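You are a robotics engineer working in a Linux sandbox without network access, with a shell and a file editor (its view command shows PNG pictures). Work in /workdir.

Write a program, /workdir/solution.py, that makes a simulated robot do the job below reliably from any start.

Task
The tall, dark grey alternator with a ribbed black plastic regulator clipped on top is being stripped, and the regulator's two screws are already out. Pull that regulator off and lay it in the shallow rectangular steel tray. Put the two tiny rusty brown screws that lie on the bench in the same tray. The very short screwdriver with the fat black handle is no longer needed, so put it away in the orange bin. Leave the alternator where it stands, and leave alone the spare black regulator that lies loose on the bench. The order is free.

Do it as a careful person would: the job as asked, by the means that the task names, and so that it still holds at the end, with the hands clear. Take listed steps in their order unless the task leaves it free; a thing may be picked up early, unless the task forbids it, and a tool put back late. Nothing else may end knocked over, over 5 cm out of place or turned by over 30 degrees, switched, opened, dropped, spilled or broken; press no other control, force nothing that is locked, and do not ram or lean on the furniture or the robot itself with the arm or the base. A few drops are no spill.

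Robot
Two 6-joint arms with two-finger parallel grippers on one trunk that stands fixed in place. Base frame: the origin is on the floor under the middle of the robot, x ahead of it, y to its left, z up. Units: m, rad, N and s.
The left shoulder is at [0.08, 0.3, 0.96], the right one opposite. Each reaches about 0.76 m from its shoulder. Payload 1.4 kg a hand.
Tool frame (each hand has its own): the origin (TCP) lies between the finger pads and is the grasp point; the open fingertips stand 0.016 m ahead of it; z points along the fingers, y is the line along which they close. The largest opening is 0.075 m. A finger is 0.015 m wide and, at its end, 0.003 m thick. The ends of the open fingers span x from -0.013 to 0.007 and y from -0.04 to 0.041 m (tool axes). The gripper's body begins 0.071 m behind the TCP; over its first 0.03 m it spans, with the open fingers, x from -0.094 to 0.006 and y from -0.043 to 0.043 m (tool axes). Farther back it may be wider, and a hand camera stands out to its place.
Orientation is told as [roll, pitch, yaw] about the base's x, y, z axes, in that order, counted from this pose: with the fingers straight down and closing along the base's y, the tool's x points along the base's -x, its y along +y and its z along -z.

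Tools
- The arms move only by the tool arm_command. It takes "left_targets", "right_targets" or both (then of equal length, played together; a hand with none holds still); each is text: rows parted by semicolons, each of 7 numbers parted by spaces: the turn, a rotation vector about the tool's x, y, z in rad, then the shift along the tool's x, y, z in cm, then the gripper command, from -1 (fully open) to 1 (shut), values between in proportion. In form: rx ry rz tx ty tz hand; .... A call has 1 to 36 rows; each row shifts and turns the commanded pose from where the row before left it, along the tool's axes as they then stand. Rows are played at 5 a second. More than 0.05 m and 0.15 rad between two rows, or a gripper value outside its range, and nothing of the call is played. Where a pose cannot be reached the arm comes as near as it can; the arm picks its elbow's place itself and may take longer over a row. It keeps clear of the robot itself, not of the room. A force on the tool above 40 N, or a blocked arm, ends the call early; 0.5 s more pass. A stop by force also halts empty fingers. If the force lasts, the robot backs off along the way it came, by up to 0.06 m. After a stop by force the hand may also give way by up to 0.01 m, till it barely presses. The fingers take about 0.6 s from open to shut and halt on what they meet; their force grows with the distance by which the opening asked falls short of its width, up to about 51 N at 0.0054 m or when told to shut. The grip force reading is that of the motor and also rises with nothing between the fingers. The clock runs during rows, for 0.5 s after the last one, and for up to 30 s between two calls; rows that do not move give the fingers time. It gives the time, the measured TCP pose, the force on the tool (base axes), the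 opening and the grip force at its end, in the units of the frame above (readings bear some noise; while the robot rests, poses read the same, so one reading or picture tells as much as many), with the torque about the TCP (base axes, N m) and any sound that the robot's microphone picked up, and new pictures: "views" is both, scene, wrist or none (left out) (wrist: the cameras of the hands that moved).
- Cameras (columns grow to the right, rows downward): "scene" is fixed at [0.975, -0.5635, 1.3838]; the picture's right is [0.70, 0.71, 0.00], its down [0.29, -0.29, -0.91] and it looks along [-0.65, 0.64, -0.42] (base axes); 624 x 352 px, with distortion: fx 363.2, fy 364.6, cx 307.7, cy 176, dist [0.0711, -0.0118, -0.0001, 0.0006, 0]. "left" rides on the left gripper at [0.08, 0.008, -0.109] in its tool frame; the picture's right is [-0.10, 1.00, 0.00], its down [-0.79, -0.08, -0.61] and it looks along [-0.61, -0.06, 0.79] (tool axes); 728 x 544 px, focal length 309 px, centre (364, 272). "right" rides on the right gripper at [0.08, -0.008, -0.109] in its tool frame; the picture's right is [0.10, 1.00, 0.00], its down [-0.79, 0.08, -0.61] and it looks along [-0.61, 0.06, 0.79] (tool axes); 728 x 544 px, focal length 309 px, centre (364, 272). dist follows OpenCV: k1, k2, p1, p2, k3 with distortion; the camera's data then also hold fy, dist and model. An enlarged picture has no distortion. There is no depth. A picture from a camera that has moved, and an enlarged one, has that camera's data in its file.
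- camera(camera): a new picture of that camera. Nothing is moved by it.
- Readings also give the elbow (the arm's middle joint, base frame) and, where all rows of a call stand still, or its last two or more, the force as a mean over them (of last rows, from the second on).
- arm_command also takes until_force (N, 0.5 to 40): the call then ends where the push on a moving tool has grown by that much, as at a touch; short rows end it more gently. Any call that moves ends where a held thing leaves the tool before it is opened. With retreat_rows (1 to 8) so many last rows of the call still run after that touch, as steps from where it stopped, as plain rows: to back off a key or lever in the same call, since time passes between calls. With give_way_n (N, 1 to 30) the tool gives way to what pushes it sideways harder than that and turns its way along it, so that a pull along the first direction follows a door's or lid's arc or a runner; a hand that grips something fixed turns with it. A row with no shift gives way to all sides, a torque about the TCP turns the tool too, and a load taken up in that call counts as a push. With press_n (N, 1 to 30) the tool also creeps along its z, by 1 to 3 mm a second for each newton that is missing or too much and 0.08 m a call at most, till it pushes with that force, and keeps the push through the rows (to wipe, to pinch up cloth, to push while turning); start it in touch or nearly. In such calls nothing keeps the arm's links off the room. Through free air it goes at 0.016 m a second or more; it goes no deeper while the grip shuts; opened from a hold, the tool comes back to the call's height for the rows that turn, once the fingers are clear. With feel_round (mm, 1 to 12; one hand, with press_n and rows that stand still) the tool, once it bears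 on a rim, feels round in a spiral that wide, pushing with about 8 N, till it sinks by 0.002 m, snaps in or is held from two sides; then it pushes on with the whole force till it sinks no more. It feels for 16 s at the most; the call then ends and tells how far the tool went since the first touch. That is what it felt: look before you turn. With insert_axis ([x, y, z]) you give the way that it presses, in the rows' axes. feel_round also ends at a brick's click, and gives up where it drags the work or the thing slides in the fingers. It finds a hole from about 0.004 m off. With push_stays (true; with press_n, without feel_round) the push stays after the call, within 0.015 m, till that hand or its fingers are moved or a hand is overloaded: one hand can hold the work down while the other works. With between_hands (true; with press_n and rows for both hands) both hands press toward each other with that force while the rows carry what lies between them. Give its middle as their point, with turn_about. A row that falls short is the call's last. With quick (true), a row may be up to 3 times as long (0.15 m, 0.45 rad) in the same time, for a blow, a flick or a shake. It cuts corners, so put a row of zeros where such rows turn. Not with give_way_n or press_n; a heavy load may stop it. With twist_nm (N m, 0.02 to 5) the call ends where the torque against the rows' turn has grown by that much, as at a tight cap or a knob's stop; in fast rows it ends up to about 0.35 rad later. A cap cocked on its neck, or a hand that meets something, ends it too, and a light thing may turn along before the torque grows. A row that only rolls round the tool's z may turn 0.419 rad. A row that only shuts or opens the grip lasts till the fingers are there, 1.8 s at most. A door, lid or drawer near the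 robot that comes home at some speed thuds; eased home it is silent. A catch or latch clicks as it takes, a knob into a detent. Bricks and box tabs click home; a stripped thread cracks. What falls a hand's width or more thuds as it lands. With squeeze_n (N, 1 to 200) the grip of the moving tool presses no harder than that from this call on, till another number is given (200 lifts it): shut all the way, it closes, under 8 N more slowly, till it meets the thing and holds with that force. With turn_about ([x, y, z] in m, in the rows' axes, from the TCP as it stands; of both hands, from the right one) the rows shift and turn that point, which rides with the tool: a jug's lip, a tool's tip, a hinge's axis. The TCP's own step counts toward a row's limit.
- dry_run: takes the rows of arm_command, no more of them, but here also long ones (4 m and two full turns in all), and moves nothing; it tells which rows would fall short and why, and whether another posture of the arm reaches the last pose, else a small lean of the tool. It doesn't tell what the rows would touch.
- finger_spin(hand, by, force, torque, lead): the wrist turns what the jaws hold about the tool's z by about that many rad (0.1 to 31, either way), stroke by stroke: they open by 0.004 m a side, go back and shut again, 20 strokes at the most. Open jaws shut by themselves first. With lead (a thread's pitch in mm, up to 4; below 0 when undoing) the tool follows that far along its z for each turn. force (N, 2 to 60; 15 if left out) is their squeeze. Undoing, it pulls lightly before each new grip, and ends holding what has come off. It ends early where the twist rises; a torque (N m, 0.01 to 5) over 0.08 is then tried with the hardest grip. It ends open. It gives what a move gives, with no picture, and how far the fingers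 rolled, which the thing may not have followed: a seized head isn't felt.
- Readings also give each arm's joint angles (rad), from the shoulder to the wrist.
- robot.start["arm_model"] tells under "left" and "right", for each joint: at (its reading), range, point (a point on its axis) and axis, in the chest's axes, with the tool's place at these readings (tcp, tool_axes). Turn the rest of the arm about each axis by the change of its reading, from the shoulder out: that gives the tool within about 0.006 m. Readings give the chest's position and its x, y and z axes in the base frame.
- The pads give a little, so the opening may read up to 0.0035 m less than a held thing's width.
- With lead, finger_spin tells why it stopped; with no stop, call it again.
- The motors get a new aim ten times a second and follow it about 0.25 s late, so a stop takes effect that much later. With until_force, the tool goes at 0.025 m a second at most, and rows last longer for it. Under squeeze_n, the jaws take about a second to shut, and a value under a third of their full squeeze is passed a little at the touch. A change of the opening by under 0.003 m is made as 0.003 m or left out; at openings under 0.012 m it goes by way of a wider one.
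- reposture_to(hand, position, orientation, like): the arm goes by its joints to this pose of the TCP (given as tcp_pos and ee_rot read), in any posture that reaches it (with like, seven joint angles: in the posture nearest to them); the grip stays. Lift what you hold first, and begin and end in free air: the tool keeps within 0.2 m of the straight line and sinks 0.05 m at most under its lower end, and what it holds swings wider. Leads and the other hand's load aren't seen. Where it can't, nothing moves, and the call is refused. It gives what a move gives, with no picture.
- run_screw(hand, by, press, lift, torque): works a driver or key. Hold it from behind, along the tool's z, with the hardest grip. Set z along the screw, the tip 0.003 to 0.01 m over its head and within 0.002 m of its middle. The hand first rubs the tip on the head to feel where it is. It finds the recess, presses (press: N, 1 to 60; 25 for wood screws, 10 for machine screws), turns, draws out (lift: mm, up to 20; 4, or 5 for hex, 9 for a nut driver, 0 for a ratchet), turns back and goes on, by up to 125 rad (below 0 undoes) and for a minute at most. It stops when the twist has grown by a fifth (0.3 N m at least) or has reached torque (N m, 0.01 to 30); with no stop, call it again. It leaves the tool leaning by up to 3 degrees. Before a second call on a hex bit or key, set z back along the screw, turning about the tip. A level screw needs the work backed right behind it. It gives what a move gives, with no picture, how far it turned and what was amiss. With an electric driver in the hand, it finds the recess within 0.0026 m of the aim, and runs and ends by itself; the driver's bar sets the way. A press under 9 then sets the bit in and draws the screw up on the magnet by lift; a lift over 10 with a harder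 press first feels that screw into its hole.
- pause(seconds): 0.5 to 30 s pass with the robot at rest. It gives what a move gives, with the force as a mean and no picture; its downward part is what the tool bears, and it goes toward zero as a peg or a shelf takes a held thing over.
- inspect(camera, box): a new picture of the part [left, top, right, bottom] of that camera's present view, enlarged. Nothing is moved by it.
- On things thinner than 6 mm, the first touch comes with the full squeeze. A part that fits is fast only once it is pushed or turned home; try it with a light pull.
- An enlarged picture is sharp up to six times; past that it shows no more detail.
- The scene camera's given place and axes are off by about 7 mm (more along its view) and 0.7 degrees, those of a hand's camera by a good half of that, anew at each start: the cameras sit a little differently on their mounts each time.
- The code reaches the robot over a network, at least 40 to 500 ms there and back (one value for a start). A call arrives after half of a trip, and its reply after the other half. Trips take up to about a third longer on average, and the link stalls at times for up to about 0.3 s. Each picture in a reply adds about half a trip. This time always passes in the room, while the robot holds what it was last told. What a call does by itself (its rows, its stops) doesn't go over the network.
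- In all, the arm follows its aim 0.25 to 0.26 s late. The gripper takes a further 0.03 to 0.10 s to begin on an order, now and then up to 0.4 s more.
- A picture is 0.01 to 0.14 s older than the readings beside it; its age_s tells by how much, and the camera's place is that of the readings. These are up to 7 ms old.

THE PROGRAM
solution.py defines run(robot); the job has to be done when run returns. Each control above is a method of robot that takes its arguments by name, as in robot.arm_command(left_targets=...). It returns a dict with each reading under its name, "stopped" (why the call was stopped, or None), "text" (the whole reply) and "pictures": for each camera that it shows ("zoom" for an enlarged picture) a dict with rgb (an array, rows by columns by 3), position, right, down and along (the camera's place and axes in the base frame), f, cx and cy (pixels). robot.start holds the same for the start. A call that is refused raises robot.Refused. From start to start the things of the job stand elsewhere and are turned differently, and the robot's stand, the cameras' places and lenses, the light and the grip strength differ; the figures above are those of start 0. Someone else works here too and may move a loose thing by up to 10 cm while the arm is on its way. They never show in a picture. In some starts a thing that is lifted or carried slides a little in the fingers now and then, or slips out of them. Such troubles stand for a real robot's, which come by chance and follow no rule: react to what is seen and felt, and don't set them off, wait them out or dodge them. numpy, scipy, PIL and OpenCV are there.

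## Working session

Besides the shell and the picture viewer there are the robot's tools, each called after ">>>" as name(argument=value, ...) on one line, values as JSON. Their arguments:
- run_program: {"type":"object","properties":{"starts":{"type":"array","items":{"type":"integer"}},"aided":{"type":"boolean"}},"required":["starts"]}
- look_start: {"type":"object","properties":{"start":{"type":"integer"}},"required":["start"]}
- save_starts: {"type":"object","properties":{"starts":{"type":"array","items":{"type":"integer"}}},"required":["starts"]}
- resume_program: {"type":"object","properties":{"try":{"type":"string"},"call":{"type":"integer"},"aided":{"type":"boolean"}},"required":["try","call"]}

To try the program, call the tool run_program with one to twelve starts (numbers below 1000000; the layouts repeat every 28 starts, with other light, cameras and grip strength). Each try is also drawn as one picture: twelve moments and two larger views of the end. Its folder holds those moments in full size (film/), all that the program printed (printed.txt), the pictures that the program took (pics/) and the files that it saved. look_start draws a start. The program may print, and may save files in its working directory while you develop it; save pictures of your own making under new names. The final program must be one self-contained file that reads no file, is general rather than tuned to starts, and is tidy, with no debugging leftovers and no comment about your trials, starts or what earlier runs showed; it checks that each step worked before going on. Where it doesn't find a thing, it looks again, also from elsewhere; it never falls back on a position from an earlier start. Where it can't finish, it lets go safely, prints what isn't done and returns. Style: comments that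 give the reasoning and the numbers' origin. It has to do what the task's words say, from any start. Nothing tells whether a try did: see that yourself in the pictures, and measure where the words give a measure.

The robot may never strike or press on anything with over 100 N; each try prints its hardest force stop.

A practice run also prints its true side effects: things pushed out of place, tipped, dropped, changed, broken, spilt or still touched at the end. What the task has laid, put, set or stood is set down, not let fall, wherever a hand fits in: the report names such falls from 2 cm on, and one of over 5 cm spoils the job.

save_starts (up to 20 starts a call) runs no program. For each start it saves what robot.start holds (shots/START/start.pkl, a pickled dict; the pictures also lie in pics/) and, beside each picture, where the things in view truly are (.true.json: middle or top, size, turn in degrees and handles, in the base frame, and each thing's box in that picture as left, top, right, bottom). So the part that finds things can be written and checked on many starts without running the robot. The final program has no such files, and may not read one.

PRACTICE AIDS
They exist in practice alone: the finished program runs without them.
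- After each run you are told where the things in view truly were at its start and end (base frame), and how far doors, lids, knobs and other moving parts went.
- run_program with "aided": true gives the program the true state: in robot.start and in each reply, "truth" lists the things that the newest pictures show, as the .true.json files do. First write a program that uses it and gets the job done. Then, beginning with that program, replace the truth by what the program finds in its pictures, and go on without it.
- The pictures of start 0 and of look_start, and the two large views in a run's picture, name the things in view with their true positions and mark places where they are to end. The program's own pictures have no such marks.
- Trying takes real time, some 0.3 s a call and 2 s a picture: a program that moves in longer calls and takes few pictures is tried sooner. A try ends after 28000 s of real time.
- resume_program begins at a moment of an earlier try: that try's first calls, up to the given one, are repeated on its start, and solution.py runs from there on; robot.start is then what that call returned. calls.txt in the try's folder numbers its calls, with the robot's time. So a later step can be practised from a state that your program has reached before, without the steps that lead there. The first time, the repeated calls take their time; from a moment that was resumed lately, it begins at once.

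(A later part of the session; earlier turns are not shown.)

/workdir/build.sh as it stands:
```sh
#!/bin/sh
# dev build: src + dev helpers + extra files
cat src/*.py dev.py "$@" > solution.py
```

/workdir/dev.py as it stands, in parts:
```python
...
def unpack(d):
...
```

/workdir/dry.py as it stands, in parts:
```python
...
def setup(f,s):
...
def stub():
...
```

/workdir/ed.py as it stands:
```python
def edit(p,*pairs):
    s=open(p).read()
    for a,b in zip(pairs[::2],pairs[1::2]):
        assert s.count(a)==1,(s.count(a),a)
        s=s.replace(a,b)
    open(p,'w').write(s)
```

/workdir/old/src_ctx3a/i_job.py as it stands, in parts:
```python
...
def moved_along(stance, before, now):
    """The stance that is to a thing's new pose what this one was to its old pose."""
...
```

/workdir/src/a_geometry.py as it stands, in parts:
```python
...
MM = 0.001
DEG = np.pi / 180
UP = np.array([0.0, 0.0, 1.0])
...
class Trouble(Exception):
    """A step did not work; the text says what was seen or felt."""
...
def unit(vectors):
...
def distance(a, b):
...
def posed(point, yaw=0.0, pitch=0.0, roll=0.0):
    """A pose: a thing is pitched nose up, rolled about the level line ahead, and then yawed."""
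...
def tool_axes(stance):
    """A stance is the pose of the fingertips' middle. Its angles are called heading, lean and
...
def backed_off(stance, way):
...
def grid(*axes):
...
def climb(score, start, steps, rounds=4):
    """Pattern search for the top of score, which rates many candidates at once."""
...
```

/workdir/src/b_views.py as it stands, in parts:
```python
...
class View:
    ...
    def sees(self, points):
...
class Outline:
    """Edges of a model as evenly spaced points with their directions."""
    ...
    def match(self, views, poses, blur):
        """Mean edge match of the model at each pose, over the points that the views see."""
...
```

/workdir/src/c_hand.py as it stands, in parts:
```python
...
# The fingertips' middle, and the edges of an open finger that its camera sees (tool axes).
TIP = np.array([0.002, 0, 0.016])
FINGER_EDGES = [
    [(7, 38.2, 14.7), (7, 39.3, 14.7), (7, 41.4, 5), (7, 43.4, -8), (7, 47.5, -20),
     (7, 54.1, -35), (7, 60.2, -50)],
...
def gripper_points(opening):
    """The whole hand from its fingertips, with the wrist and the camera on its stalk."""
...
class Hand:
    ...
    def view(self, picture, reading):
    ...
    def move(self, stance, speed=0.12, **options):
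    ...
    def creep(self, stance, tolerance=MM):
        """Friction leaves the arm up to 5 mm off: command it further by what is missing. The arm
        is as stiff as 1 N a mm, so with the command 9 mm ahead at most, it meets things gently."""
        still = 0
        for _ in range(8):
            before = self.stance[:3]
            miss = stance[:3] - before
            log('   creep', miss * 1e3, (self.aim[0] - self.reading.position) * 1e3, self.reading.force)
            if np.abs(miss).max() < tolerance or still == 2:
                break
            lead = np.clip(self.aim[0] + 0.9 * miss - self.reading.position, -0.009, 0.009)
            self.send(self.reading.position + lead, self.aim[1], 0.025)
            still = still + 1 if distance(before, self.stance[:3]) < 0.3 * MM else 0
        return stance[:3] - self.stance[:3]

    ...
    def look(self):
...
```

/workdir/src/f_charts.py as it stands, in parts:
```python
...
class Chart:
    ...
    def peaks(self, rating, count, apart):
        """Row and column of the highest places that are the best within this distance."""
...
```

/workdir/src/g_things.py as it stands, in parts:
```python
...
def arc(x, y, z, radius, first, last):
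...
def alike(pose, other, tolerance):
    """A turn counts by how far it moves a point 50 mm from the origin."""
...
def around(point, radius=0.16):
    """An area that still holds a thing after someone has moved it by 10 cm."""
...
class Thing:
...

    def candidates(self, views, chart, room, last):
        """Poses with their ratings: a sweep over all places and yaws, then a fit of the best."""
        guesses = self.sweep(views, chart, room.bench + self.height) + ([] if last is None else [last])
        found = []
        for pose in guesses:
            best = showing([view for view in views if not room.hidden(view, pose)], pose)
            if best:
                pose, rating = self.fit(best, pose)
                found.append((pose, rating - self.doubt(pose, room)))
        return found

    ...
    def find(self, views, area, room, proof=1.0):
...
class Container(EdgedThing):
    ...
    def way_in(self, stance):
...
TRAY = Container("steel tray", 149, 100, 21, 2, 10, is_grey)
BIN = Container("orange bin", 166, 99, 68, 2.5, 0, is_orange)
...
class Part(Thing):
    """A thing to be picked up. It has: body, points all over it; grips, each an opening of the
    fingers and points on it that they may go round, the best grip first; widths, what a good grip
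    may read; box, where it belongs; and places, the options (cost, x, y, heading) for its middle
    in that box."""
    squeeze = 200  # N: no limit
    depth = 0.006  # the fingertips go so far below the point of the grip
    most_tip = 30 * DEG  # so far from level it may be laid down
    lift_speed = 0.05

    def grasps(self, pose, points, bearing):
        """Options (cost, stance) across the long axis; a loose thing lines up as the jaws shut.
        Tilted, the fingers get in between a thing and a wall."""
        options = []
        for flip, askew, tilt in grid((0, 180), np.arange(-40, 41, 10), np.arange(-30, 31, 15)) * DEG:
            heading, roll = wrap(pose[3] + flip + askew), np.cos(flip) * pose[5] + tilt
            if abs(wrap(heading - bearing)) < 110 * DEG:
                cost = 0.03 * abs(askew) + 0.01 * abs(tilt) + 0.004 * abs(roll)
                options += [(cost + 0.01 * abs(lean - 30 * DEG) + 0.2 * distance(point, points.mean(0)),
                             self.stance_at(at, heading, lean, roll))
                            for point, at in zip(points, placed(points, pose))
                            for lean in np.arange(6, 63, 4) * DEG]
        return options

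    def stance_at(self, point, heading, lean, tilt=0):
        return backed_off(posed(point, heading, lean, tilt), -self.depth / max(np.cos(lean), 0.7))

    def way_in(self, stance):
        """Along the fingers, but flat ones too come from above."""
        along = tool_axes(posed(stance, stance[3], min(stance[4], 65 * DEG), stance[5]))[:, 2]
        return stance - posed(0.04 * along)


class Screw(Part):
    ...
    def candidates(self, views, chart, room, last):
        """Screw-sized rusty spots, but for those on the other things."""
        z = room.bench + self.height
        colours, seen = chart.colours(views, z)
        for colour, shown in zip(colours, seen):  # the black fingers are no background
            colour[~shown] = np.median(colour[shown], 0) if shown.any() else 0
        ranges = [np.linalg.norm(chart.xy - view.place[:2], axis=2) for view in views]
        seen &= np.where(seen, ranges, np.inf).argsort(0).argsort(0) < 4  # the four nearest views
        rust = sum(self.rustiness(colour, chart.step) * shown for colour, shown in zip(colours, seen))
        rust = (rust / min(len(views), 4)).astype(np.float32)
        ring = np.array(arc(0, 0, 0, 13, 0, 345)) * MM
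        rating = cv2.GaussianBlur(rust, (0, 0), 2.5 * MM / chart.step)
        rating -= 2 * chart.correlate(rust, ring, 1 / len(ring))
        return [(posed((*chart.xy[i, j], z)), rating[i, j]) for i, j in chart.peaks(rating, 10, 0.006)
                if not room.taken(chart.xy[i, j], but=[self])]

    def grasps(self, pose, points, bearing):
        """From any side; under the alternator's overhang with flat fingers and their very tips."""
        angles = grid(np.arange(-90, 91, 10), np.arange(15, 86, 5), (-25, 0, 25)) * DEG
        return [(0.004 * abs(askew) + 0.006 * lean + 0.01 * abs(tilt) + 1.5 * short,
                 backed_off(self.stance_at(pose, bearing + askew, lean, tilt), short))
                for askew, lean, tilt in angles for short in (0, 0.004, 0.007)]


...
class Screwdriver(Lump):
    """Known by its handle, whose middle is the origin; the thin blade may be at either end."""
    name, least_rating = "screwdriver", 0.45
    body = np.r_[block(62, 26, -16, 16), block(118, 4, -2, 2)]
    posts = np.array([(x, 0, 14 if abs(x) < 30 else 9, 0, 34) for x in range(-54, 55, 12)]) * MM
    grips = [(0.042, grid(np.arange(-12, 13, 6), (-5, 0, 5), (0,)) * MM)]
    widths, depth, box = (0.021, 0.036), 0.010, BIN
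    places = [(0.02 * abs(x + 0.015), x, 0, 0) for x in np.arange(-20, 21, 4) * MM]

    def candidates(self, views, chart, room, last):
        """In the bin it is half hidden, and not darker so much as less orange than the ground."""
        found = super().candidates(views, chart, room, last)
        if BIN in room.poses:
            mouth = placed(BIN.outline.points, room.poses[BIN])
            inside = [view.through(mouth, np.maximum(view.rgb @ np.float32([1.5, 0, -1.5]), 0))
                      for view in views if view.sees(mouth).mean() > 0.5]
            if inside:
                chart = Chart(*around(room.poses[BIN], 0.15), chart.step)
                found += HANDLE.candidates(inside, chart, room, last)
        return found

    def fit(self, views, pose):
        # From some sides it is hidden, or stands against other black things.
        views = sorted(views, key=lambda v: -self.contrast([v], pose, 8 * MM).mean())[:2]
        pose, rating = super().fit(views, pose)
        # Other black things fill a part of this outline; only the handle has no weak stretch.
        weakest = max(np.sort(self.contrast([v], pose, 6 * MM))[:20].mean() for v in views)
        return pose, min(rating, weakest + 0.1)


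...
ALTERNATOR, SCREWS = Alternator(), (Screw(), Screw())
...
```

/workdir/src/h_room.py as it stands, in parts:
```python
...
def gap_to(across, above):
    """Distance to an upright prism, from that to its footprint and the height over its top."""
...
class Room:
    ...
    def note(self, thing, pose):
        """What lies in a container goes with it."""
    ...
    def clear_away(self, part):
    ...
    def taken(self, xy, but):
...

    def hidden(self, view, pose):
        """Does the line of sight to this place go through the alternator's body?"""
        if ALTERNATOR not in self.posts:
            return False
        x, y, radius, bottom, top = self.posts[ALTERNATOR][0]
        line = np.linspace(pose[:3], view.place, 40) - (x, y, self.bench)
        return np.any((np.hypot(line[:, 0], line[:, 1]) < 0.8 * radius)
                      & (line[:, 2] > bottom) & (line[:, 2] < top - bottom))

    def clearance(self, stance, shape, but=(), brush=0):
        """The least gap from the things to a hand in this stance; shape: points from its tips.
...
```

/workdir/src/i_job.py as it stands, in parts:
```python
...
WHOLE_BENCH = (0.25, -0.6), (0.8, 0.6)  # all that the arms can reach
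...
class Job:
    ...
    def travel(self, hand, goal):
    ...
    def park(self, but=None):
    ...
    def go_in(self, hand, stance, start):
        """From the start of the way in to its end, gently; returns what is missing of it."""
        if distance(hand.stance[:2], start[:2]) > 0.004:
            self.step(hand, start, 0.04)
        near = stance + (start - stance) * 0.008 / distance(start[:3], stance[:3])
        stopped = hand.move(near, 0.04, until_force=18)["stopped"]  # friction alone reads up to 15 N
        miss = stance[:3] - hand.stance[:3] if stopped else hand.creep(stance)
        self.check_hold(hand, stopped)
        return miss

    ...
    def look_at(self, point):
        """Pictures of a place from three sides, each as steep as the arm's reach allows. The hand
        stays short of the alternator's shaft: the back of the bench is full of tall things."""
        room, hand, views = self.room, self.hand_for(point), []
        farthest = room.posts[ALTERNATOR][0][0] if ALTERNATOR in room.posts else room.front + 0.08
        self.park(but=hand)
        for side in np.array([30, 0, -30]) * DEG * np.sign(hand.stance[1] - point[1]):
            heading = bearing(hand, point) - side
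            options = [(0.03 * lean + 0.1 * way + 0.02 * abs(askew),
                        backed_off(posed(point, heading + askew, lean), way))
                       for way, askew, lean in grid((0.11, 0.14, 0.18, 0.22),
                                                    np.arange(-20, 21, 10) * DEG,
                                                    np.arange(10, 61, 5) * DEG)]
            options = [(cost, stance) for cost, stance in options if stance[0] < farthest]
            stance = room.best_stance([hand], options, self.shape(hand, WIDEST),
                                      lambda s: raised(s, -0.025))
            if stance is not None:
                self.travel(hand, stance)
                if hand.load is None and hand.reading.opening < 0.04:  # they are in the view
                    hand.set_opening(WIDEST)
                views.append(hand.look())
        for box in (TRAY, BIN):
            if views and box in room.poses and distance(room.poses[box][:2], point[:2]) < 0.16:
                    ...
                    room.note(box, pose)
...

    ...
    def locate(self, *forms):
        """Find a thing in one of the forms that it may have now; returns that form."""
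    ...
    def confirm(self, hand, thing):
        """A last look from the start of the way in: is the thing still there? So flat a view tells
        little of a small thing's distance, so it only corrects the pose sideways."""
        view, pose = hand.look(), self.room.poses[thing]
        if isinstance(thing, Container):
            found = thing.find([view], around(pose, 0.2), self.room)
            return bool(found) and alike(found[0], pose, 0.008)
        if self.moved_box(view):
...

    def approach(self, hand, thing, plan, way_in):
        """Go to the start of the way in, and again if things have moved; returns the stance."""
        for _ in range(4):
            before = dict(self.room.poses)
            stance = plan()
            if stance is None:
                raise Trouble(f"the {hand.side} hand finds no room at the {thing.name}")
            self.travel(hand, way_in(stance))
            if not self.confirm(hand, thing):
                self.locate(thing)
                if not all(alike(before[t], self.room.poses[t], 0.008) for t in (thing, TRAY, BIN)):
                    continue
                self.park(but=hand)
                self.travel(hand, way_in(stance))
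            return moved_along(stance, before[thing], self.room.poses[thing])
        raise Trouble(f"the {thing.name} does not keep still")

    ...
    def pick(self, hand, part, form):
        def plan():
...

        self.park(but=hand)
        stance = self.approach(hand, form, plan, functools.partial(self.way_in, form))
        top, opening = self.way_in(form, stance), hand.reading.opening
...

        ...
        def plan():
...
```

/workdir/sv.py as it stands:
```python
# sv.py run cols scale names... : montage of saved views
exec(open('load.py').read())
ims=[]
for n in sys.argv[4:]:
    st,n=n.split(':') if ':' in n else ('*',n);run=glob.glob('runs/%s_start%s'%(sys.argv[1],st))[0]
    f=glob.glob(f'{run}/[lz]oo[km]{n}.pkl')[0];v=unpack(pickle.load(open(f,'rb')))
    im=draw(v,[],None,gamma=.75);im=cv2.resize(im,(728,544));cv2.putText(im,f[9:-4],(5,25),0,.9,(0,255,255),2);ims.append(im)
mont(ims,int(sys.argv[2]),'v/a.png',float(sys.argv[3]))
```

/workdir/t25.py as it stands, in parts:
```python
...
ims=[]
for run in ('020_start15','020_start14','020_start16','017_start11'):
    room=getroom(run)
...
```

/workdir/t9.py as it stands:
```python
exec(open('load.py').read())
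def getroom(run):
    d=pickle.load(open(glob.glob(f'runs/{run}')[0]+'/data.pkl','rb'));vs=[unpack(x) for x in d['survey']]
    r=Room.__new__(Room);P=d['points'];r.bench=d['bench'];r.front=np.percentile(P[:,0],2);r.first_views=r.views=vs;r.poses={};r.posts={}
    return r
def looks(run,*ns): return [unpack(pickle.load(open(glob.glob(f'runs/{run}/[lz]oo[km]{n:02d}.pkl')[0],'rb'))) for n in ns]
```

```bash
cd /workdir; grep -v -e 'find steel' -e 'find orange' runs/021_start15/log.txt | sed -n '96,400p' | grep -v -e 'look[0-9]' -e ' 97[0-9]\.[0-9] ' | cut -c1-130 | head -90; python3 sv.py 021 3 0.6 12 16 17
```

```text
  find screw 3 0.64 [572 -11 882] [0 0 0] | 0.26 [646 -11 882] [0 0 0] | 0.21 [635 -78 882] [0 0 0]
   step right [539.6 -15.3 897.9   9.6  75.    0. ] [2.8 0.5 4.7] 74.5 [2.1 2.  1.4]
   creep [ 9.1  0.6 -2.6] [1.2 0.3 1. ] [-6.2 -3.9  1.8]
   creep [ 1.5 -0.7 -1.6] [ 1.4 -0.4 -0.5] [-3.6 -2.5  1.2]
   creep [-0.3 -1.1  0.3] [ 0.9 -1.4 -0.1] [-4.3 -2.4  0.8]
   creep [-0.6 -0.5  0.3] [ 0.3 -1.9  0.1] [-2.  -0.2  2. ]
  grip 32.0 [-5.3 -1.6  2.1]
   step right [540.6 -16.3 897.9   9.6  75.    0. ] [ 2.2 -1.  -9.1] 74.1 [ 3.3  1.6 -2.2]
TROUBLE the fingers shut to 32.0 mm at the screw
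== screw
  stance right (array([539.9, -65.3, 972.3,  59.4,  35. ,   0. ]), 'room 56.0')
  route 40 2
   step right [532.6 -20.4 905.2  13.6  70.8  -0.5] [-0.3  3.3 -8.5] 74.1 [ 2.4  2.5 -3.6]
  stance right (array([524.1, -38. , 977.5,  29.4,  30. ,   0. ]), 'room 45.4')
  stance right (array([508.9, -10.4, 972.3,  -0.6,  35. ,   0. ]), 'room 35.9')
  find screw 3 0.70 [573 -10 882] [0 0 0] | 0.25 [642 -76 882] [0 0 0] | 0.25 [608  -2 882] [0 0 0]
  stance right (array([574.5,  -9.8, 881.8,   9.5,  75. ,   0. ]), 'room 3.4')
  stance right (array([574.5,  -9.8, 881.8,   9.5,  75. ,   0. ]), 'room 3.4')
  route 115 2
   step right [531.8 -45.  905.4   8.6  71.3   0. ] [1.5 4.9 5.8] 25.1 [-0.4  1.3  3.7]
   step right [538.7 -15.7 898.7   9.5  75.    0. ] [-2.7 -3.  -3.4] 25.1 [-2.6 -2.7  1.5]
   zoom25 right
  find screw 1 0.32 [524 -17 882] [0 0 0] | 0.18 [494 -26 882] [0 0 0] | 0.13 [536  -5 882] [0 0 0]
  stance right (array([540.9, -64.3, 972.3,  59.5,  35. ,   0. ]), 'room 55.1')
  route 21 2
   step right [527.6 -33.8 919.   24.9  62.    0.1] [ -3.    1.  -12.4] 25.1 [ 0.8  0.6 -3.3]
  stance right (array([525.1, -37.1, 977.5,  29.5,  30. ,   0. ]), 'room 44.1')
  stance right (array([509.9,  -9.4, 972.3,  -0.5,  35. ,   0. ]), 'room 34.9')
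  find screw 3 0.53 [572 -11 882] [0 0 0] | 0.27 [642 -78 882] [0 0 0] | 0.18 [684 -77 882] [0 0 0]
   step right [ 350.3 -297.7 1073.1   -1.9   22.5   -0.8] [ 3.6  0.2 -4.6] 74.7 [ 0.5  0.6 -3.3]
  find screw 14 0.88 [571  -7 882] [0 0 0] | 0.39 [476  96 882] [0 0 0] | 0.29 [635 -77 882] [0 0 0]
  stance right (array([539.3, -61.5, 972.3,  59.8,  35. ,   0. ]), 'room 55.1')
  stance right (array([523.3, -34.3, 977.5,  29.8,  30. ,   0. ]), 'room 44.6')
  stance right (array([507.9,  -6.8, 972.3,  -0.2,  35. ,   0. ]), 'room 37.2')
  find screw 3 0.53 [571 -12 882] [0 0 0] | 0.21 [639 -76 882] [0 0 0] | 0.18 [731 100 882] [0 0 0]
  stance right (array([458.2,  35.5, 972.3,  73.6,  35. ,   0. ]), 'room 41.0')
  stance right (array([436.2,  58.1, 977.5,  43.6,  30. ,   0. ]), 'room 70.9')
  stance right (array([414.7,  81.2, 972.3,  13.6,  35. ,   0. ]), 'room 111.2')
  find screw 3 0.73 [570  -6 882] [0 0 0] | 0.13 [544 255 882] [0 0 0]
   step right [538.7 -15.7 898.7   9.5  75.    0. ] [0.9 4.5 2.3] 74.7 [-3.2 -1.2  2.8]
   creep [10.  -0.4 -3.2] [ 2.1 -0.7  0.4] [-3.4 -1.8  1.4]
   creep [ 3.2  0.2 -1.5] [ 2.1 -0.5 -0.9] [-3.3 -2.   1.5]
   creep [-0.1  0.4  0.5] [ 1.6 -0.1 -0.4] [-5.2 -3.5  2.4]
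  grip 29.2 [-4.1 -3.3  2.3]
   step right [535.7 -11.7 898.7   9.5  75.    0. ] [ 3.5 -0.1 -7.3] 74.5 [ 3.6  1.5 -2.2]
TROUBLE the fingers shut to 29.2 mm at the screw
== screw
  stance right (array([538.4, -60.6, 972.3,  60. ,  35. ,   0. ]), 'room 55.4')
  route 17 2
   step right [529.1 -22.9 910.1  21.2  65.2  -0.5] [ -2.4   1.  -12.5] 74.5 [-1.2 -0.5 -4. ]
  stance right (array([522.3, -33.5, 977.5,  30. ,  30. ,   0. ]), 'room 45.1')
  stance right (array([506.9,  -5.9, 972.3,  -0. ,  35. ,   0. ]), 'room 38.3')
  find screw 3 0.54 [570 -10 882] [0 0 0] | 0.28 [639 -78 882] [0 0 0] | 0.19 [717  98 882] [0 0 0]
   step right [ 350.3 -297.7 1073.1   -1.9   22.5   -0.8] [ 3.8  2.2 -2.2] 74.5 [ 1.7  0.3 -0.9]
  find screw 14 0.88 [571  -7 882] [0 0 0] | 0.43 [476  96 882] [0 0 0] | 0.33 [636 -76 882] [0 0 0]
  stance right (array([539.3, -61.5, 972.3,  59.8,  35. ,   0. ]), 'room 55.1')
  stance right (array([523.3, -34.3, 977.5,  29.8,  30. ,   0. ]), 'room 44.6')
  stance right (array([507.9,  -6.8, 972.3,  -0.2,  35. ,   0. ]), 'room 37.2')
  find screw 3 0.65 [572 -10 882] [0 0 0] | 0.20 [616  -1 882] [0 0 0] | 0.18 [594 -78 882] [0 0 0]
  stance right (array([576.4,  -9.3, 881. ,   9.5,  75. ,   0. ]), 'room 1.7')
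  stance right (array([576.4,  -9.3, 881. ,   9.5,  75. ,   0. ]), 'room 1.7')
  route 72 2
   step right [531.5 -44.  904.9   8.6  71.3  -0. ] [2.3 4.  6.6] 23.7 [0.9 1.8 3.8]
   step right [540.6 -15.3 897.9   9.5  75.    0. ] [-1.3 -4.3 -2.7] 23.7 [-3.6 -4.2  1.4]
   zoom42 right
  find screw 1 0.29 [523 -17 882] [0 0 0] | 0.19 [492 -27 882] [0 0 0] | 0.16 [512  18 882] [0 0 0]
  stance right (array([540. , -64.4, 972.3,  59.5,  35. ,   0. ]), 'room 55.6')
  route 23 2
   step right [529.5 -30.1 913.   21.2  64.8  -0.2] [ -2.1   0.  -10.4] 23.7 [ 0.5  1.  -5.5]
  stance right (array([524.1, -37.1, 977.5,  29.5,  30. ,   0. ]), 'room 45.0')
  stance right (array([508.9,  -9.5, 972.3,  -0.5,  35. ,   0. ]), 'room 35.9')
  find screw 3 0.66 [572 -11 882] [0 0 0] | 0.30 [640 -76 882] [0 0 0] | 0.21 [646  -8 882] [0 0 0]
   step right [540.6 -15.3 897.9   9.5  75.    0. ] [2.3 0.1 4.7] 74.3 [0.4 0.6 3. ]
   creep [10.   1.1 -4.2] [ 2.1  0.8 -0.6] [-2.1 -0.9  0.9]
   creep [ 2.8 -0.6  0. ] [ 1.7  0.  -0.4] [-7.  -5.1  1.3]
   creep [ 0.3  0.2 -0. ] [ 1.7  0.2 -0.5] [-3.7 -3.2  1.4]
  grip 31.5 [-4.2 -1.7  1.2]
   step right [540.6 -16.3 897.9   9.5  75.    0. ] [ 2.6 -2.1 -9.9] 74.1 [ 5.6  4.4 -1.9]
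TROUBLE the fingers shut to 31.5 mm at the screw
== screw
  stance right (array([539.9, -65.3, 972.3,  59.4,  35. ,   0. ]), 'room 56.0')
  route 41 3
   step right [533.  -21.3 904.5  13.5  70.7  -0.8] [ 0.3  2.8 -6.7] 74.1 [ 2.9  3.2 -2. ]
   step right [532.7 -24.9 911.   17.3  67.7  -0.7] [ -2.2  -0.9 -13.7] 74.1 [-0.7  0.5 -2.7]
  stance right (array([524.1, -38. , 977.5,  29.4,  30. ,   0. ]), 'room 45.4')
  stance right (array([508.9, -10.4, 972.3,  -0.6,  35. ,   0. ]), 'room 35.9')
  find screw 3 0.52 [572 -12 882] [0 0 0] | 0.23 [606   0 882] [0 0 0] | 0.22 [707  69 882] [0 0 0]
   step right [ 350.3 -297.7 1073.1   -1.9   22.5   -0.8] [ 4.4  2.  -4.5] 74.1 [ 1.4  1.7 -1. ]
  find screw 14 0.87 [571  -7 882] [0 0 0] | 0.50 [476  96 882] [0 0 0] | 0.36 [633 -77 882] [0 0 0]
  stance right (array([539.3, -61.5, 972.3,  59.8,  35. ,   0. ]), 'room 55.1')
```

View /workdir/v/a.png

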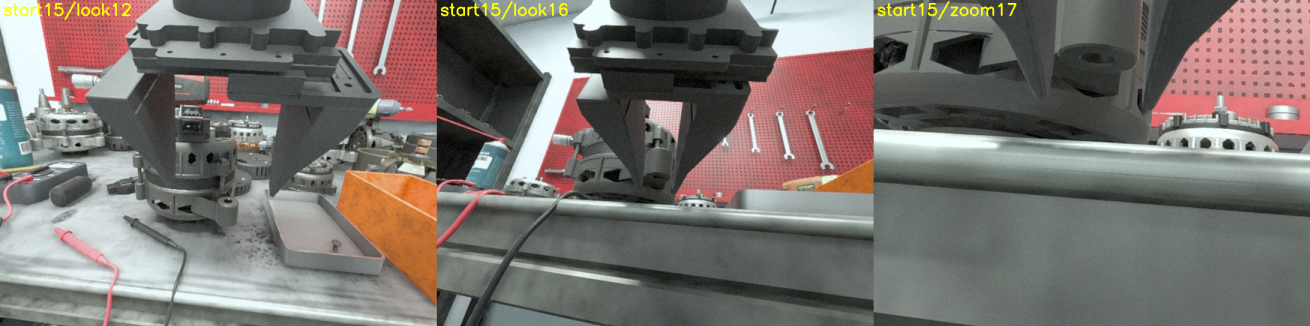

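```bash
cd /workdir; python3 - <<'E'
from ed import edit
edit('src/i_job.py','''        for _ in range(4):
            before = dict(self.room.poses)
            stance = plan()
            if stance is None:
                raise Trouble(f"the {hand.side} hand finds no room at the {thing.name}")
            self.travel(hand, way_in(stance))
            if not self.confirm(hand, thing):
                self.locate(thing)
                if not all(alike(before[t], self.room.poses[t], 0.008) for t in (thing, TRAY, BIN)):
                    continue
                self.park(but=hand)
                self.travel(hand, way_in(stance))
            return moved_along(stance, before[thing], self.room.poses[thing])
''','''        poses, unmoved = self.room.poses, False
        for _ in range(4):
            self.park(but=hand)
            before, stance = dict(poses), plan()
            if stance is None:
                raise Trouble(f"the {hand.side} hand finds no room at the {thing.name}")
            self.travel(hand, way_in(stance))
            if unmoved or self.confirm(hand, thing):
                return moved_along(stance, before[thing], poses[thing])
            self.locate(thing)
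            unmoved = all(alike(before[t], poses[t], 0.008) for t in (thing, TRAY, BIN))
''',
'''        self.park(but=hand)
        stance = self.approach(hand, form,''','''        stance = self.approach(hand, form,''',
'''        view, pose = hand.look(), self.room.poses[thing]
''','''        view, pose = hand.look(), self.room.poses[thing]
        if view.place[2] < pose[2] + 0.01:  # behind flat fingers the camera sees nothing of it
            return True
''',
'''            options = [(cost, stance) for cost, stance in options if stance[0] < farthest]
''','''            options = [(cost + 0.02 * room.hidden(stance[:3] + tool_axes(stance) @ CAMERA, point, -0.006),
                        stance) for cost, stance in options if stance[0] < farthest]
''')
edit('src/c_hand.py','''TIP = np.array([0.002, 0, 0.016])
''','''TIP = np.array([0.002, 0, 0.016])
CAMERA = np.array([0.08, 0, -0.109]) - TIP
''')
edit('src/h_room.py','''    def hidden(self, view, pose):
        """Does the line of sight to this place go through the alternator's body?"""
        if ALTERNATOR not in self.posts:
            return False
        x, y, radius, bottom, top = self.posts[ALTERNATOR][0]
        line = np.linspace(pose[:3], view.place, 40) - (x, y, self.bench)
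        return np.any((np.hypot(line[:, 0], line[:, 1]) < 0.8 * radius)
                      & (line[:, 2] > bottom) & (line[:, 2] < top - bottom))
''','''    def hidden(self, eye, point, depth):
        """Does the line of sight go so deep through the alternator, well below its top?"""
        x, y, z = (np.linspace(point[:3], eye, 50) - self.bench * UP).T
        return any((gap_to(np.hypot(x - px, y - py) - radius,
                           np.maximum(z - min(top, 0.11), bottom - z)) < -depth).any()
                   for px, py, radius, bottom, top in self.posts.get(ALTERNATOR, ()))
''')
edit('src/g_things.py','''if not room.hidden(view, pose)], pose)''','''if not room.hidden(view.place, pose, 0.012)], pose)''',
'''    def candidates(self, views, chart, room, last):
        """Screw-sized rusty spots, but for those on the other things."""
        z = room.bench + self.height
        colours, seen''','''    def candidates(self, views, chart, room, last):
        """Screw-sized rusty spots, but for those on the other things; lying, it is half as high."""
        return [(pose, rating) for height in (self.height, self.height / 2)
                for pose, rating in self.spots(views, chart, room.bench + height)
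                if not room.taken(pose[:2], but=[self])]

    def spots(self, views, chart, z):
        colours, seen''',
'''        return [(posed((*chart.xy[i, j], z)), rating[i, j]) for i, j in chart.peaks(rating, 10, 0.006)
                if not room.taken(chart.xy[i, j], but=[self])]
''','''        return [(posed((*chart.xy[i, j], z)), rating[i, j]) for i, j in chart.peaks(rating, 10, 0.006)]
''')
E
cat > t29.py <<'E'
exec(open('t9.py').read())
for run,ns,c in (('021_start15',(10,11,12),(.572,-.01)),('021_start15',(1,2,3),(.51,-.11)),('020_start15',(6,7,8),(.572,-.01)),('020_start14',(1,2,3),(.46,-.11)),('021_start15',(7,8,9),(.56,-.14))):
    room=getroom(run);t0=time.time();SCREWS[0].find(looks(run,*ns),around(np.array(c)),room);print(time.time()-t0)
for run in ('021_start15','020_start14','020_start16'):
    room=getroom(run);t0=time.time();SCREWS[0].find(room.views,WHOLE_BENCH,room);print(time.time()-t0)
E
python3 t29.py
```

```text
  find screw 3 0.57 [ 567 -144  882] [0 0 0] | 0.54 [ 571 -146  878] [0 0 0] | 0.48 [576  -8 878] [0 0 0]
0.3830270767211914
  find screw 3 0.77 [ 508 -112  882] [0 0 0] | 0.75 [ 510 -111  878] [0 0 0] | 0.59 [577  -7 878] [0 0 0]
0.3466067314147949
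  find screw 3 0.88 [ 508 -114  881] [0 0 0] | 0.87 [ 510 -113  877] [0 0 0] | 0.80 [577  -7 877] [0 0 0]
0.35360145568847656
  find screw 3 0.84 [ 458 -118  886] [0 0 0] | 0.83 [ 460 -117  882] [0 0 0] | 0.82 [ 463 -159  886] [0 0 0]
0.3314399719238281
  find screw 3 0.85 [ 566 -141  882] [0 0 0] | 0.74 [ 569 -140  878] [0 0 0] | 0.68 [576  -8 878] [0 0 0]
0.3406949043273926
  find screw 14 0.73 [ 508 -112  882] [0 0 0] | 0.71 [ 511 -111  878] [0 0 0] | 0.70 [575  -8 878] [0 0 0]
8.242645502090454
  find screw 14 0.70 [ 460 -118  882] [0 0 0] | 0.66 [631 234 886] [0 0 0] | 0.61 [ 457 -119  886] [0 0 0]
8.450692653656006
  find screw 14 0.83 [450   5 890] [0 0 0] | 0.74 [ 452 -142  886] [0 0 0] | 0.72 [ 450 -142  890] [0 0 0]
7.908284902572632
```

```bash
cd /workdir; ./build.sh exp_res.py
```

```text
(no output)
```

>>> resume_program(try="020_start15", call=40)

```text
start 15: the program ran to its end; ended at 353 s after 122 calls; force stops 0; side effects: none; picture: runs/022_start15/film.png
truly, at the start (base frame, m): worn regulator middle [0.598, 0.036, 1.022], turned -78.0 degrees; steel parts tray top [0.61, -0.125, 0.883], turned 0.0 degrees; regulator screw middle [0.509, -0.112, 0.886], turned -130.0 degrees; steel parts tray middle [0.61, -0.125, 0.891], turned 0.0 degrees; regulator screw middle [0.515, -0.077, 0.886], turned -129.0 degrees; stubby screwdriver middle [0.645, 0.237, 0.896], turned -90.0 degrees; orange parts bin middle [0.59, -0.25, 0.915], turned 0.0 degrees; red test lead middle [0.501, 0.185, 0.831]; black test lead middle [0.501, 0.154, 0.806]; red test probe middle [0.534, 0.151, 0.885], turned -22.0 degrees; red tool tin middle [0.571, 0.413, 0.892], turned -19.0 degrees; cross-peen hammer middle [0.56, -0.535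, 0.894], turned -102.0 degrees; multimeter dial middle [0.653, 0.312, 0.915], turned to 0.0 degrees (shut -100.0, open 100.0); red tin lid middle [0.591, 0.469, 0.892], turned to 180.0 degrees (shut 0.0, open 180.0); digital multimeter middle [0.662, 0.313, 0.901], turned -86.0 degrees; black test probe middle [0.569, 0.089, 0.885], turned -26.0 degrees
truly, at the end (base frame, m): worn regulator middle [0.602, 0.035, 1.022], turned -73.0 degrees; steel parts tray top [0.61, -0.125, 0.883], turned 0.0 degrees; regulator screw middle [0.565, -0.143, 0.89], turned -132.0 degrees; steel parts tray middle [0.61, -0.125, 0.891], turned 0.0 degrees; regulator screw middle [0.577, -0.008, 0.884], turned -63.0 degrees; stubby screwdriver middle [0.645, 0.237, 0.896], turned -90.0 degrees; orange parts bin middle [0.59, -0.25, 0.915], turned 0.0 degrees; red test probe middle [0.534, 0.151, 0.885], turned -22.0 degrees; red test lead middle [0.501, 0.185, 0.831]; red tool tin middle [0.571, 0.413, 0.892], turned -19.0 degrees; cross-peen hammer middle [0.56, -0.535, 0.894], turned -102.0 degrees; multimeter dial middle [0.653, 0.312, 0.915], turned to 0.0 degrees (shut -100.0, open 100.0); black test lead middle [0.501, 0.154, 0.806]; red tin lid middle [0.591, 0.469, 0.892], turned to 180.0 degrees (shut 0.0, open 180.0); black test probe middle [0.569, 0.089, 0.885], turned -26.0 degrees; digital multimeter middle [0.662, 0.313, 0.901], turned -86.0 degrees
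truly, parts that move: multimeter dial turns from -100 (shut) to 100 (open) degrees: 0 at the start, 0 to 0 on the way, 0 at the end; red tin lid turns from 0 (shut) to 180 (open) degrees: 180 at the start, 180 to 180 on the way, 180 at the end; wrench direction switch slides from -3 (shut) to 3 (open) mm: -3 at the start, -3 to -3 on the way, -3 at the end; wrench socket turns from 0 (shut) to 360 (open) degrees: 0 at the start, 0 to 0 on the way, 0 at the end; wrench trigger slides from 0 (shut) to 7 (open) mm: -0 at the start, -0 to -0 on the way, -0 at the end; small bench drawer slides from 0 (shut) to 320 (open) mm: 0 at the start, 0 to 0 on the way, 0 at the end; battery release button slides from 0 (shut) to 2 (open) mm: -0 at the start, -0 to -0 on the way, -0 at the end
Not done: the screw into the steel tray: the fingers met something at the screw.
```

```bash
cd /workdir; grep -v -e 'find steel' -e 'find orange' runs/022_start15/log.txt | sed -n '52,400p' | cut -c1-130 | head -60
```

```text
   step right [ 517.  -134.4  980.5  -12.8   25.     0. ] [ 0.5 -1.6 -1.1] 74.5 [-11.3  -4.6  -6.1]
   look09 right
  find screw 3 1.32 [ 567 -144  881] [0 0 0] | 1.17 [ 569 -143  877] [0 0 0] | 0.65 [577  -9 877] [0 0 0]
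== screw
  stance right (array([459.2,  37.5, 970.9,  73.7,  35. ,   0. ]), 'room 43.5')
   step right [459.2  37.5 970.9  73.7  35.    0. ] [ 3.6 -3.4 -0.3] 74.5 [-6.2 -4.6 -2.5]
   look10 right
  stance right (array([437.2,  60. , 976.1,  43.7,  30. ,   0. ]), 'room 73.4')
   step right [437.2  60.  976.1  43.7  30.    0. ] [1.6 0.  1.7] 74.5 [-3.1 -3.9 -1.8]
   look11 right
  stance right (array([415.7,  83.1, 970.9,  13.7,  35. ,   0. ]), 'room 106.2')
   step right [415.7  83.1 970.9  13.7  35.    0. ] [ 2.4 -0.9 -3.4] 74.5 [ 2.2  2.2 -0.2]
   look12 right
  find screw 3 0.80 [574  -9 877] [0 0 0] | 0.59 [569  -8 881] [0 0 0] | 0.29 [589  16 881] [0 0 0]
  stance right (array([582.2,  -7.6, 877.6,   9.5,  75. ,   0. ]), 'room 1.5')
  stance right (array([582.2,  -7.6, 877.6,   9.5,  75. ,   0. ]), 'room 1.5')
   step right [546.4 -13.6 894.5   9.5  75.    0. ] [-5.6 10.8  7.6] 23.7 [-5.3 -1.7  6. ]
   look13 right
   step right [546.4 -13.6 894.5   9.5  75.    0. ] [-5.6 10.7  7.6] 23.7 [-6.4 -0.4  4.1]
STOPPED stopped in row 2 (right hand): the force on the tool changed by as much as was asked; the commanded pose now lies on the r
   step right [546.4 -13.6 894.5   9.5  75.    0. ] [-1.1  2.7  0.8] 23.7 [ 3.4  4.  -2.3]
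TROUBLE the fingers met something at the screw
== screw
  stance right (array([542. , -63.4, 966.9,  59.5,  35. ,   0. ]), 'room 53.8')
  route 24 2
   step right [534.8 -18.4 906.4  17.5  68.9   0.1] [-1.3  2.9 -0.9] 23.7 [ 2.6  2.2 -3.2]
   step right [542.  -63.4 966.9  59.5  35.    0. ] [-1.7  1.3  6.7] 23.7 [-10.7  -3.1  -4.5]
   look14 right
  stance right (array([519.1, -40.1, 966.9,  29.5,  35. ,   0. ]), 'room 54.4')
   step right [519.1 -40.1 966.9  29.5  35.    0. ] [ 0.1 -2.5 -3.5] 74.5 [10.   4.8  3.1]
   look15 right
  stance right (array([510.9,  -8.5, 966.9,  -0.5,  35. ,   0. ]), 'room 37.6')
   step right [510.9  -8.5 966.9  -0.5  35.    0. ] [-0.1 -2.6  5.4] 74.5 [-9.6 -9.1 -5.6]
   look16 right
  find screw 3 1.26 [577  -9 877] [0 0 0] | 1.00 [572 -12 881] [0 0 0] | 0.31 [686 -77 881] [0 0 0]
  stance right (array([581.4,  -8.3, 877.6,   9.4,  75. ,   0. ]), 'room 1.9')
  stance right (array([581.4,  -8.3, 877.6,   9.4,  75. ,   0. ]), 'room 1.9')
  route 103 3
   step right [537.6 -33.6 908.1  22.6  67.7   0.1] [-0.5  3.5  5.6] 23.7 [1.7 2.  1.2]
   step right [544.8 -24.2 894.5   9.4  75.    0. ] [-0.4 -2.5  3.6] 23.7 [-3.3 -2.4  1.9]
   step right [545.6 -14.2 894.5   9.4  75.    0. ] [-0.7 -2.4  5.9] 23.7 [-4.6 -2.8  0.9]
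   look17 right
STOPPED stopped in row 4 (right hand): the force on the tool changed by as much as was asked; the commanded pose now lies on the r
   step right [545.6 -14.2 894.5   9.4  75.    0. ] [ 1.5 -3.8 -4.5] 23.7 [ 4.4  2.4 -2.3]
TROUBLE the fingers met something at the screw
== screw
  stance right (array([ 523. , -132.4,  980.5,  -12.8,   25. ,    0. ]), 'room 48.7')
  route 26 2
   step right [532.  -41.4 910.1   4.6  63.5  -0.1] [-4.8  1.3 -6.4] 23.7 [-0.3  0.3 -4. ]
   step right [ 523.  -132.4  980.5  -12.8   25.     0. ] [-1.7 -0.1  5.6] 23.7 [1.  1.6 0.8]
   look18 right
  stance right (array([ 523.9, -156.5,  980.5,   17.2,   25. ,    0. ]), 'room 38.0')
   step right [ 523.9 -156.5  980.5   17.2   25.     0. ] [-0.6  0.2 -3.9] 75.0 [7.7 2.7 3. ]
   look19 right
  stance right (array([ 536.7, -176.8,  980.5,   47.2,   25. ,    0. ]), 'room 37.6')
   step right [ 536.7 -176.8  980.5   47.2   25.     0. ] [-2.1  1.6  6. ] 75.0 [4.2 1.3 3.5]
   look20 right
  find screw 3 1.30 [ 566 -144  881] [0 0 0] | 1.15 [ 568 -144  877] [0 0 0] | 0.39 [673 -82 881] [0 0 0]
== screw
  stance right (array([544.8, -63.3, 966.9,  59.4,  35. ,   0. ]), 'room 52.0')
```

```bash
cd /workdir; cat > t27.py <<'E'
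exec(open('dry.py').read().split("if __name__")[0])
log=lambda *a:None
stub();s=15;job=setup('runs/022_start15/data.pkl',s);room=job.room
for p in SCREWS: room.clear_away(p)
print(np.array(room.posts[ALTERNATOR][6])*1e3,room.front,room.bench)
c=np.r_[room.posts[ALTERNATOR][6][:2],room.bench+.058]
vs=[v for v in [unpack(pickle.load(open(f,'rb'))) for f in sorted(glob.glob(f'runs/022_start15/look*.pkl'))[:12]] if v.sees(c+grid((-.015,.015),(-.015,.015),(0,))).min()>.5]
top=Outline([np.array(arc(0,0,0,r,0,360))*MM for r in (11.5,4.5)],MM);tr=grid(*[np.arange(-8,9,2)*MM]*3,[0],[0],[0])+posed(c)
b=tr[top.match(vs,tr,1).argmax()];b,r=climb(lambda p:top.match(vs,p,.8),b,posed([MM]*3));print('lug seen',b*1e3,r)
S=SCREWS[0];pose=posed((.576,-.009,room.bench+.004));room.note(S,pose)
sh=gripper_points(.024);f=sh[sh[:,2]>-.08];rest=sh[sh[:,2]<=-.08]
for h in (-10,0,10,20):
  for l in (70,75,80,85,90):
    o=[]
    for d in (0,3,6):
        st=backed_off(posed(pose,h*DEG,l*DEG),-d*MM);st[2]=room.bench+.005
        o+=[room.clearance(st,np.r_[f,[[0,0,-.3]]],[S])*1e3,room.clearance(st,rest,[S])*1e3]
    print(h,l,np.array(o))
E
python3 t27.py
```

```text
[554.3 -14.5  12.   35.   59. ] 0.4913415469129672 0.8727900579731696
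lug seen [555.9 -14.5 931.8   0.    0.    0. ] 0.4687876404890217
-10 70 [-7.5 10.3 -9.1  8.  -9.   6.1]
-10 75 [-4.6  8.3 -7.1  5.7 -7.3  2.8]
-10 80 [-1.6  5.1 -4.4  2.2 -4.8 -0.7]
-10 85 [ 1.2  2.8 -1.7 -0.1 -2.  -2.1]
-10 90 [ 4.   0.   1.4 -1.2  1.  -4.1]
0 70 [-5.1 15.5 -5.5 12.9 -5.5 10.3]
0 75 [-3.4 12.7 -5.  10.2 -5.5  8.1]
0 80 [-1.1 10.7 -3.3  7.7 -4.8  4.8]
0 85 [ 1.3  7.6 -1.2  5.4 -2.   2.4]
0 90 [3.9 0.  1.5 0.  1.  0. ]
10 70 [-1.5 10.3 -2.3  8.  -4.6  6.1]
10 75 [-1.6  8.3 -1.5  5.7 -2.4  2.8]
10 80 [-0.5  5.1 -0.5  2.2 -1.4 -0.7]
10 85 [ 1.8  2.8  1.1 -0.1 -0.5 -2.1]
10 90 [ 4.7  0.   3.1 -1.2  1.3 -4.1]
20 70 [-2.1  3.7 -2.3  1.1 -4.  -1.6]
20 75 [-2.2 -0.6 -2.1 -3.4 -2.3 -5.5]
20 80 [-0.5 -3.9 -0.9 -4.7 -2.  -7.5]
20 85 [  1.8  -5.1   0.7  -7.9  -1.  -10.7]
20 90 [  4.5  -8.    2.7  -9.9   1.1 -12.7]
```

```bash
cd /workdir; python3 - <<'E'
from ed import edit
edit('src/g_things.py','''        return [(0.004 * abs(askew) + 0.006 * lean + 0.01 * abs(tilt) + 1.5 * short,
                 backed_off(self.stance_at(pose, bearing + askew, lean, tilt), short))
                for askew, lean, tilt in angles for short in (0, 0.004, 0.007)]
''','''        return [(0.004 * abs(askew) + 0.006 * lean + 0.01 * abs(tilt),
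                 backed_off(posed(pose, bearing + askew, lean, tilt), -0.003 - 0.004 * np.cos(lean)))
                for askew, lean, tilt in angles]
''','np.arange(15, 86, 5), (-25, 0, 25))','np.arange(15, 90, 6), (-25, 0, 25))',
'''    def stance_at(self, point, heading, lean, tilt=0):
        return backed_off(posed(point, heading, lean, tilt), -self.depth / max(np.cos(lean), 0.7))

''','',
'''                             self.stance_at(at, heading, lean, roll))
''','''                             backed_off(posed(at, heading, lean, roll), -self.depth))
''',
'''    depth = 0.006  # the fingertips go so far below the point of the grip
''','''    depth = 0.007  # the fingertips go so far past the point of the grip
''','''(0.021, 0.036), 0.010, BIN''','''(0.021, 0.036), 0.011, BIN''',
'''        """Along the fingers, but flat ones too come from above."""
        along = tool_axes(posed(stance, stance[3], min(stance[4], 65 * DEG), stance[5]))[:, 2]
''','''        """Along the fingers, but flat ones too come from a little above."""
        along = tool_axes(posed(stance, stance[3], min(stance[4], 72 * DEG), stance[5]))[:, 2]
''')
edit('src/i_job.py','''        near = stance + (start - stance) * 0.008 / distance(start[:3], stance[:3])
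        stopped = hand.move(near, 0.04, until_force=18)["stopped"]  # friction alone reads up to 15 N
''','''        # A flat way leads under an overhang, where a few mm of height count: it is crept all along.
        back, stopped = unit(start[:3] - stance[:3]), None
        if back[2] > 0.6:  # friction alone reads up to 15 N
            stopped = hand.move(stance + posed(0.008 * back), 0.04, until_force=18)["stopped"]
''')
edit('src/c_hand.py','''        for _ in range(8):
            before = self.stance[:3]''','''        for _ in range(7 + int(distance(stance[:3], self.stance[:3]) / 0.005)):
            before = self.stance[:3]''')
E
./build.sh exp_res.py
```

```text
(no output)
```

>>> resume_program(try="020_start15", call=40)

```text
start 15: the program ran to its end; ended at 352 s after 139 calls; force stops 0; side effects: none; picture: runs/023_start15/film.png
truly, at the start (base frame, m): worn regulator middle [0.598, 0.036, 1.022], turned -78.0 degrees; steel parts tray top [0.61, -0.125, 0.883], turned 0.0 degrees; regulator screw middle [0.509, -0.112, 0.886], turned -130.0 degrees; steel parts tray middle [0.61, -0.125, 0.891], turned 0.0 degrees; regulator screw middle [0.515, -0.077, 0.886], turned -129.0 degrees; stubby screwdriver middle [0.645, 0.237, 0.896], turned -90.0 degrees; orange parts bin middle [0.59, -0.25, 0.915], turned 0.0 degrees; red test lead middle [0.501, 0.185, 0.831]; black test lead middle [0.501, 0.154, 0.806]; red test probe middle [0.534, 0.151, 0.885], turned -22.0 degrees; red tool tin middle [0.571, 0.413, 0.892], turned -19.0 degrees; cross-peen hammer middle [0.56, -0.535, 0.894], turned -102.0 degrees; multimeter dial middle [0.653, 0.312, 0.915], turned to 0.0 degrees (shut -100.0, open 100.0); red tin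 lid middle [0.591, 0.469, 0.892], turned to 180.0 degrees (shut 0.0, open 180.0); digital multimeter middle [0.662, 0.313, 0.901], turned -86.0 degrees; black test probe middle [0.569, 0.089, 0.885], turned -26.0 degrees
truly, at the end (base frame, m): worn regulator middle [0.598, 0.036, 1.022], turned -78.0 degrees; steel parts tray top [0.61, -0.125, 0.883], turned 0.0 degrees; regulator screw middle [0.563, -0.14, 0.89], turned -140.0 degrees; steel parts tray middle [0.61, -0.125, 0.891], turned 0.0 degrees; regulator screw middle [0.577, -0.008, 0.884], turned -63.0 degrees; stubby screwdriver middle [0.645, 0.237, 0.896], turned -90.0 degrees; orange parts bin middle [0.59, -0.25, 0.915], turned 0.0 degrees; red test probe middle [0.534, 0.151, 0.885], turned -22.0 degrees; red test lead middle [0.501, 0.185, 0.831]; red tool tin middle [0.571, 0.413, 0.892], turned -19.0 degrees; cross-peen hammer middle [0.56, -0.535, 0.894], turned -102.0 degrees; multimeter dial middle [0.653, 0.312, 0.915], turned to 0.0 degrees (shut -100.0, open 100.0); black test lead middle [0.501, 0.154, 0.806]; red tin lid middle [0.591, 0.469, 0.892], turned to 180.0 degrees (shut 0.0, open 180.0); black test probe middle [0.569, 0.089, 0.885], turned -26.0 degrees; digital multimeter middle [0.662, 0.313, 0.901], turned -86.0 degrees
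truly, parts that move: multimeter dial turns from -100 (shut) to 100 (open) degrees: 0 at the start, 0 to 0 on the way, 0 at the end; red tin lid turns from 0 (shut) to 180 (open) degrees: 180 at the start, 180 to 180 on the way, 180 at the end; wrench direction switch slides from -3 (shut) to 3 (open) mm: -3 at the start, -3 to -3 on the way, -3 at the end; wrench socket turns from 0 (shut) to 360 (open) degrees: 0 at the start, 0 to 0 on the way, 0 at the end; wrench trigger slides from 0 (shut) to 7 (open) mm: -0 at the start, -0 to -0 on the way, -0 at the end; small bench drawer slides from 0 (shut) to 320 (open) mm: 0 at the start, 0 to 0 on the way, 0 at the end
Not done: the screw into the steel tray: the fingers met something at the screw.
```

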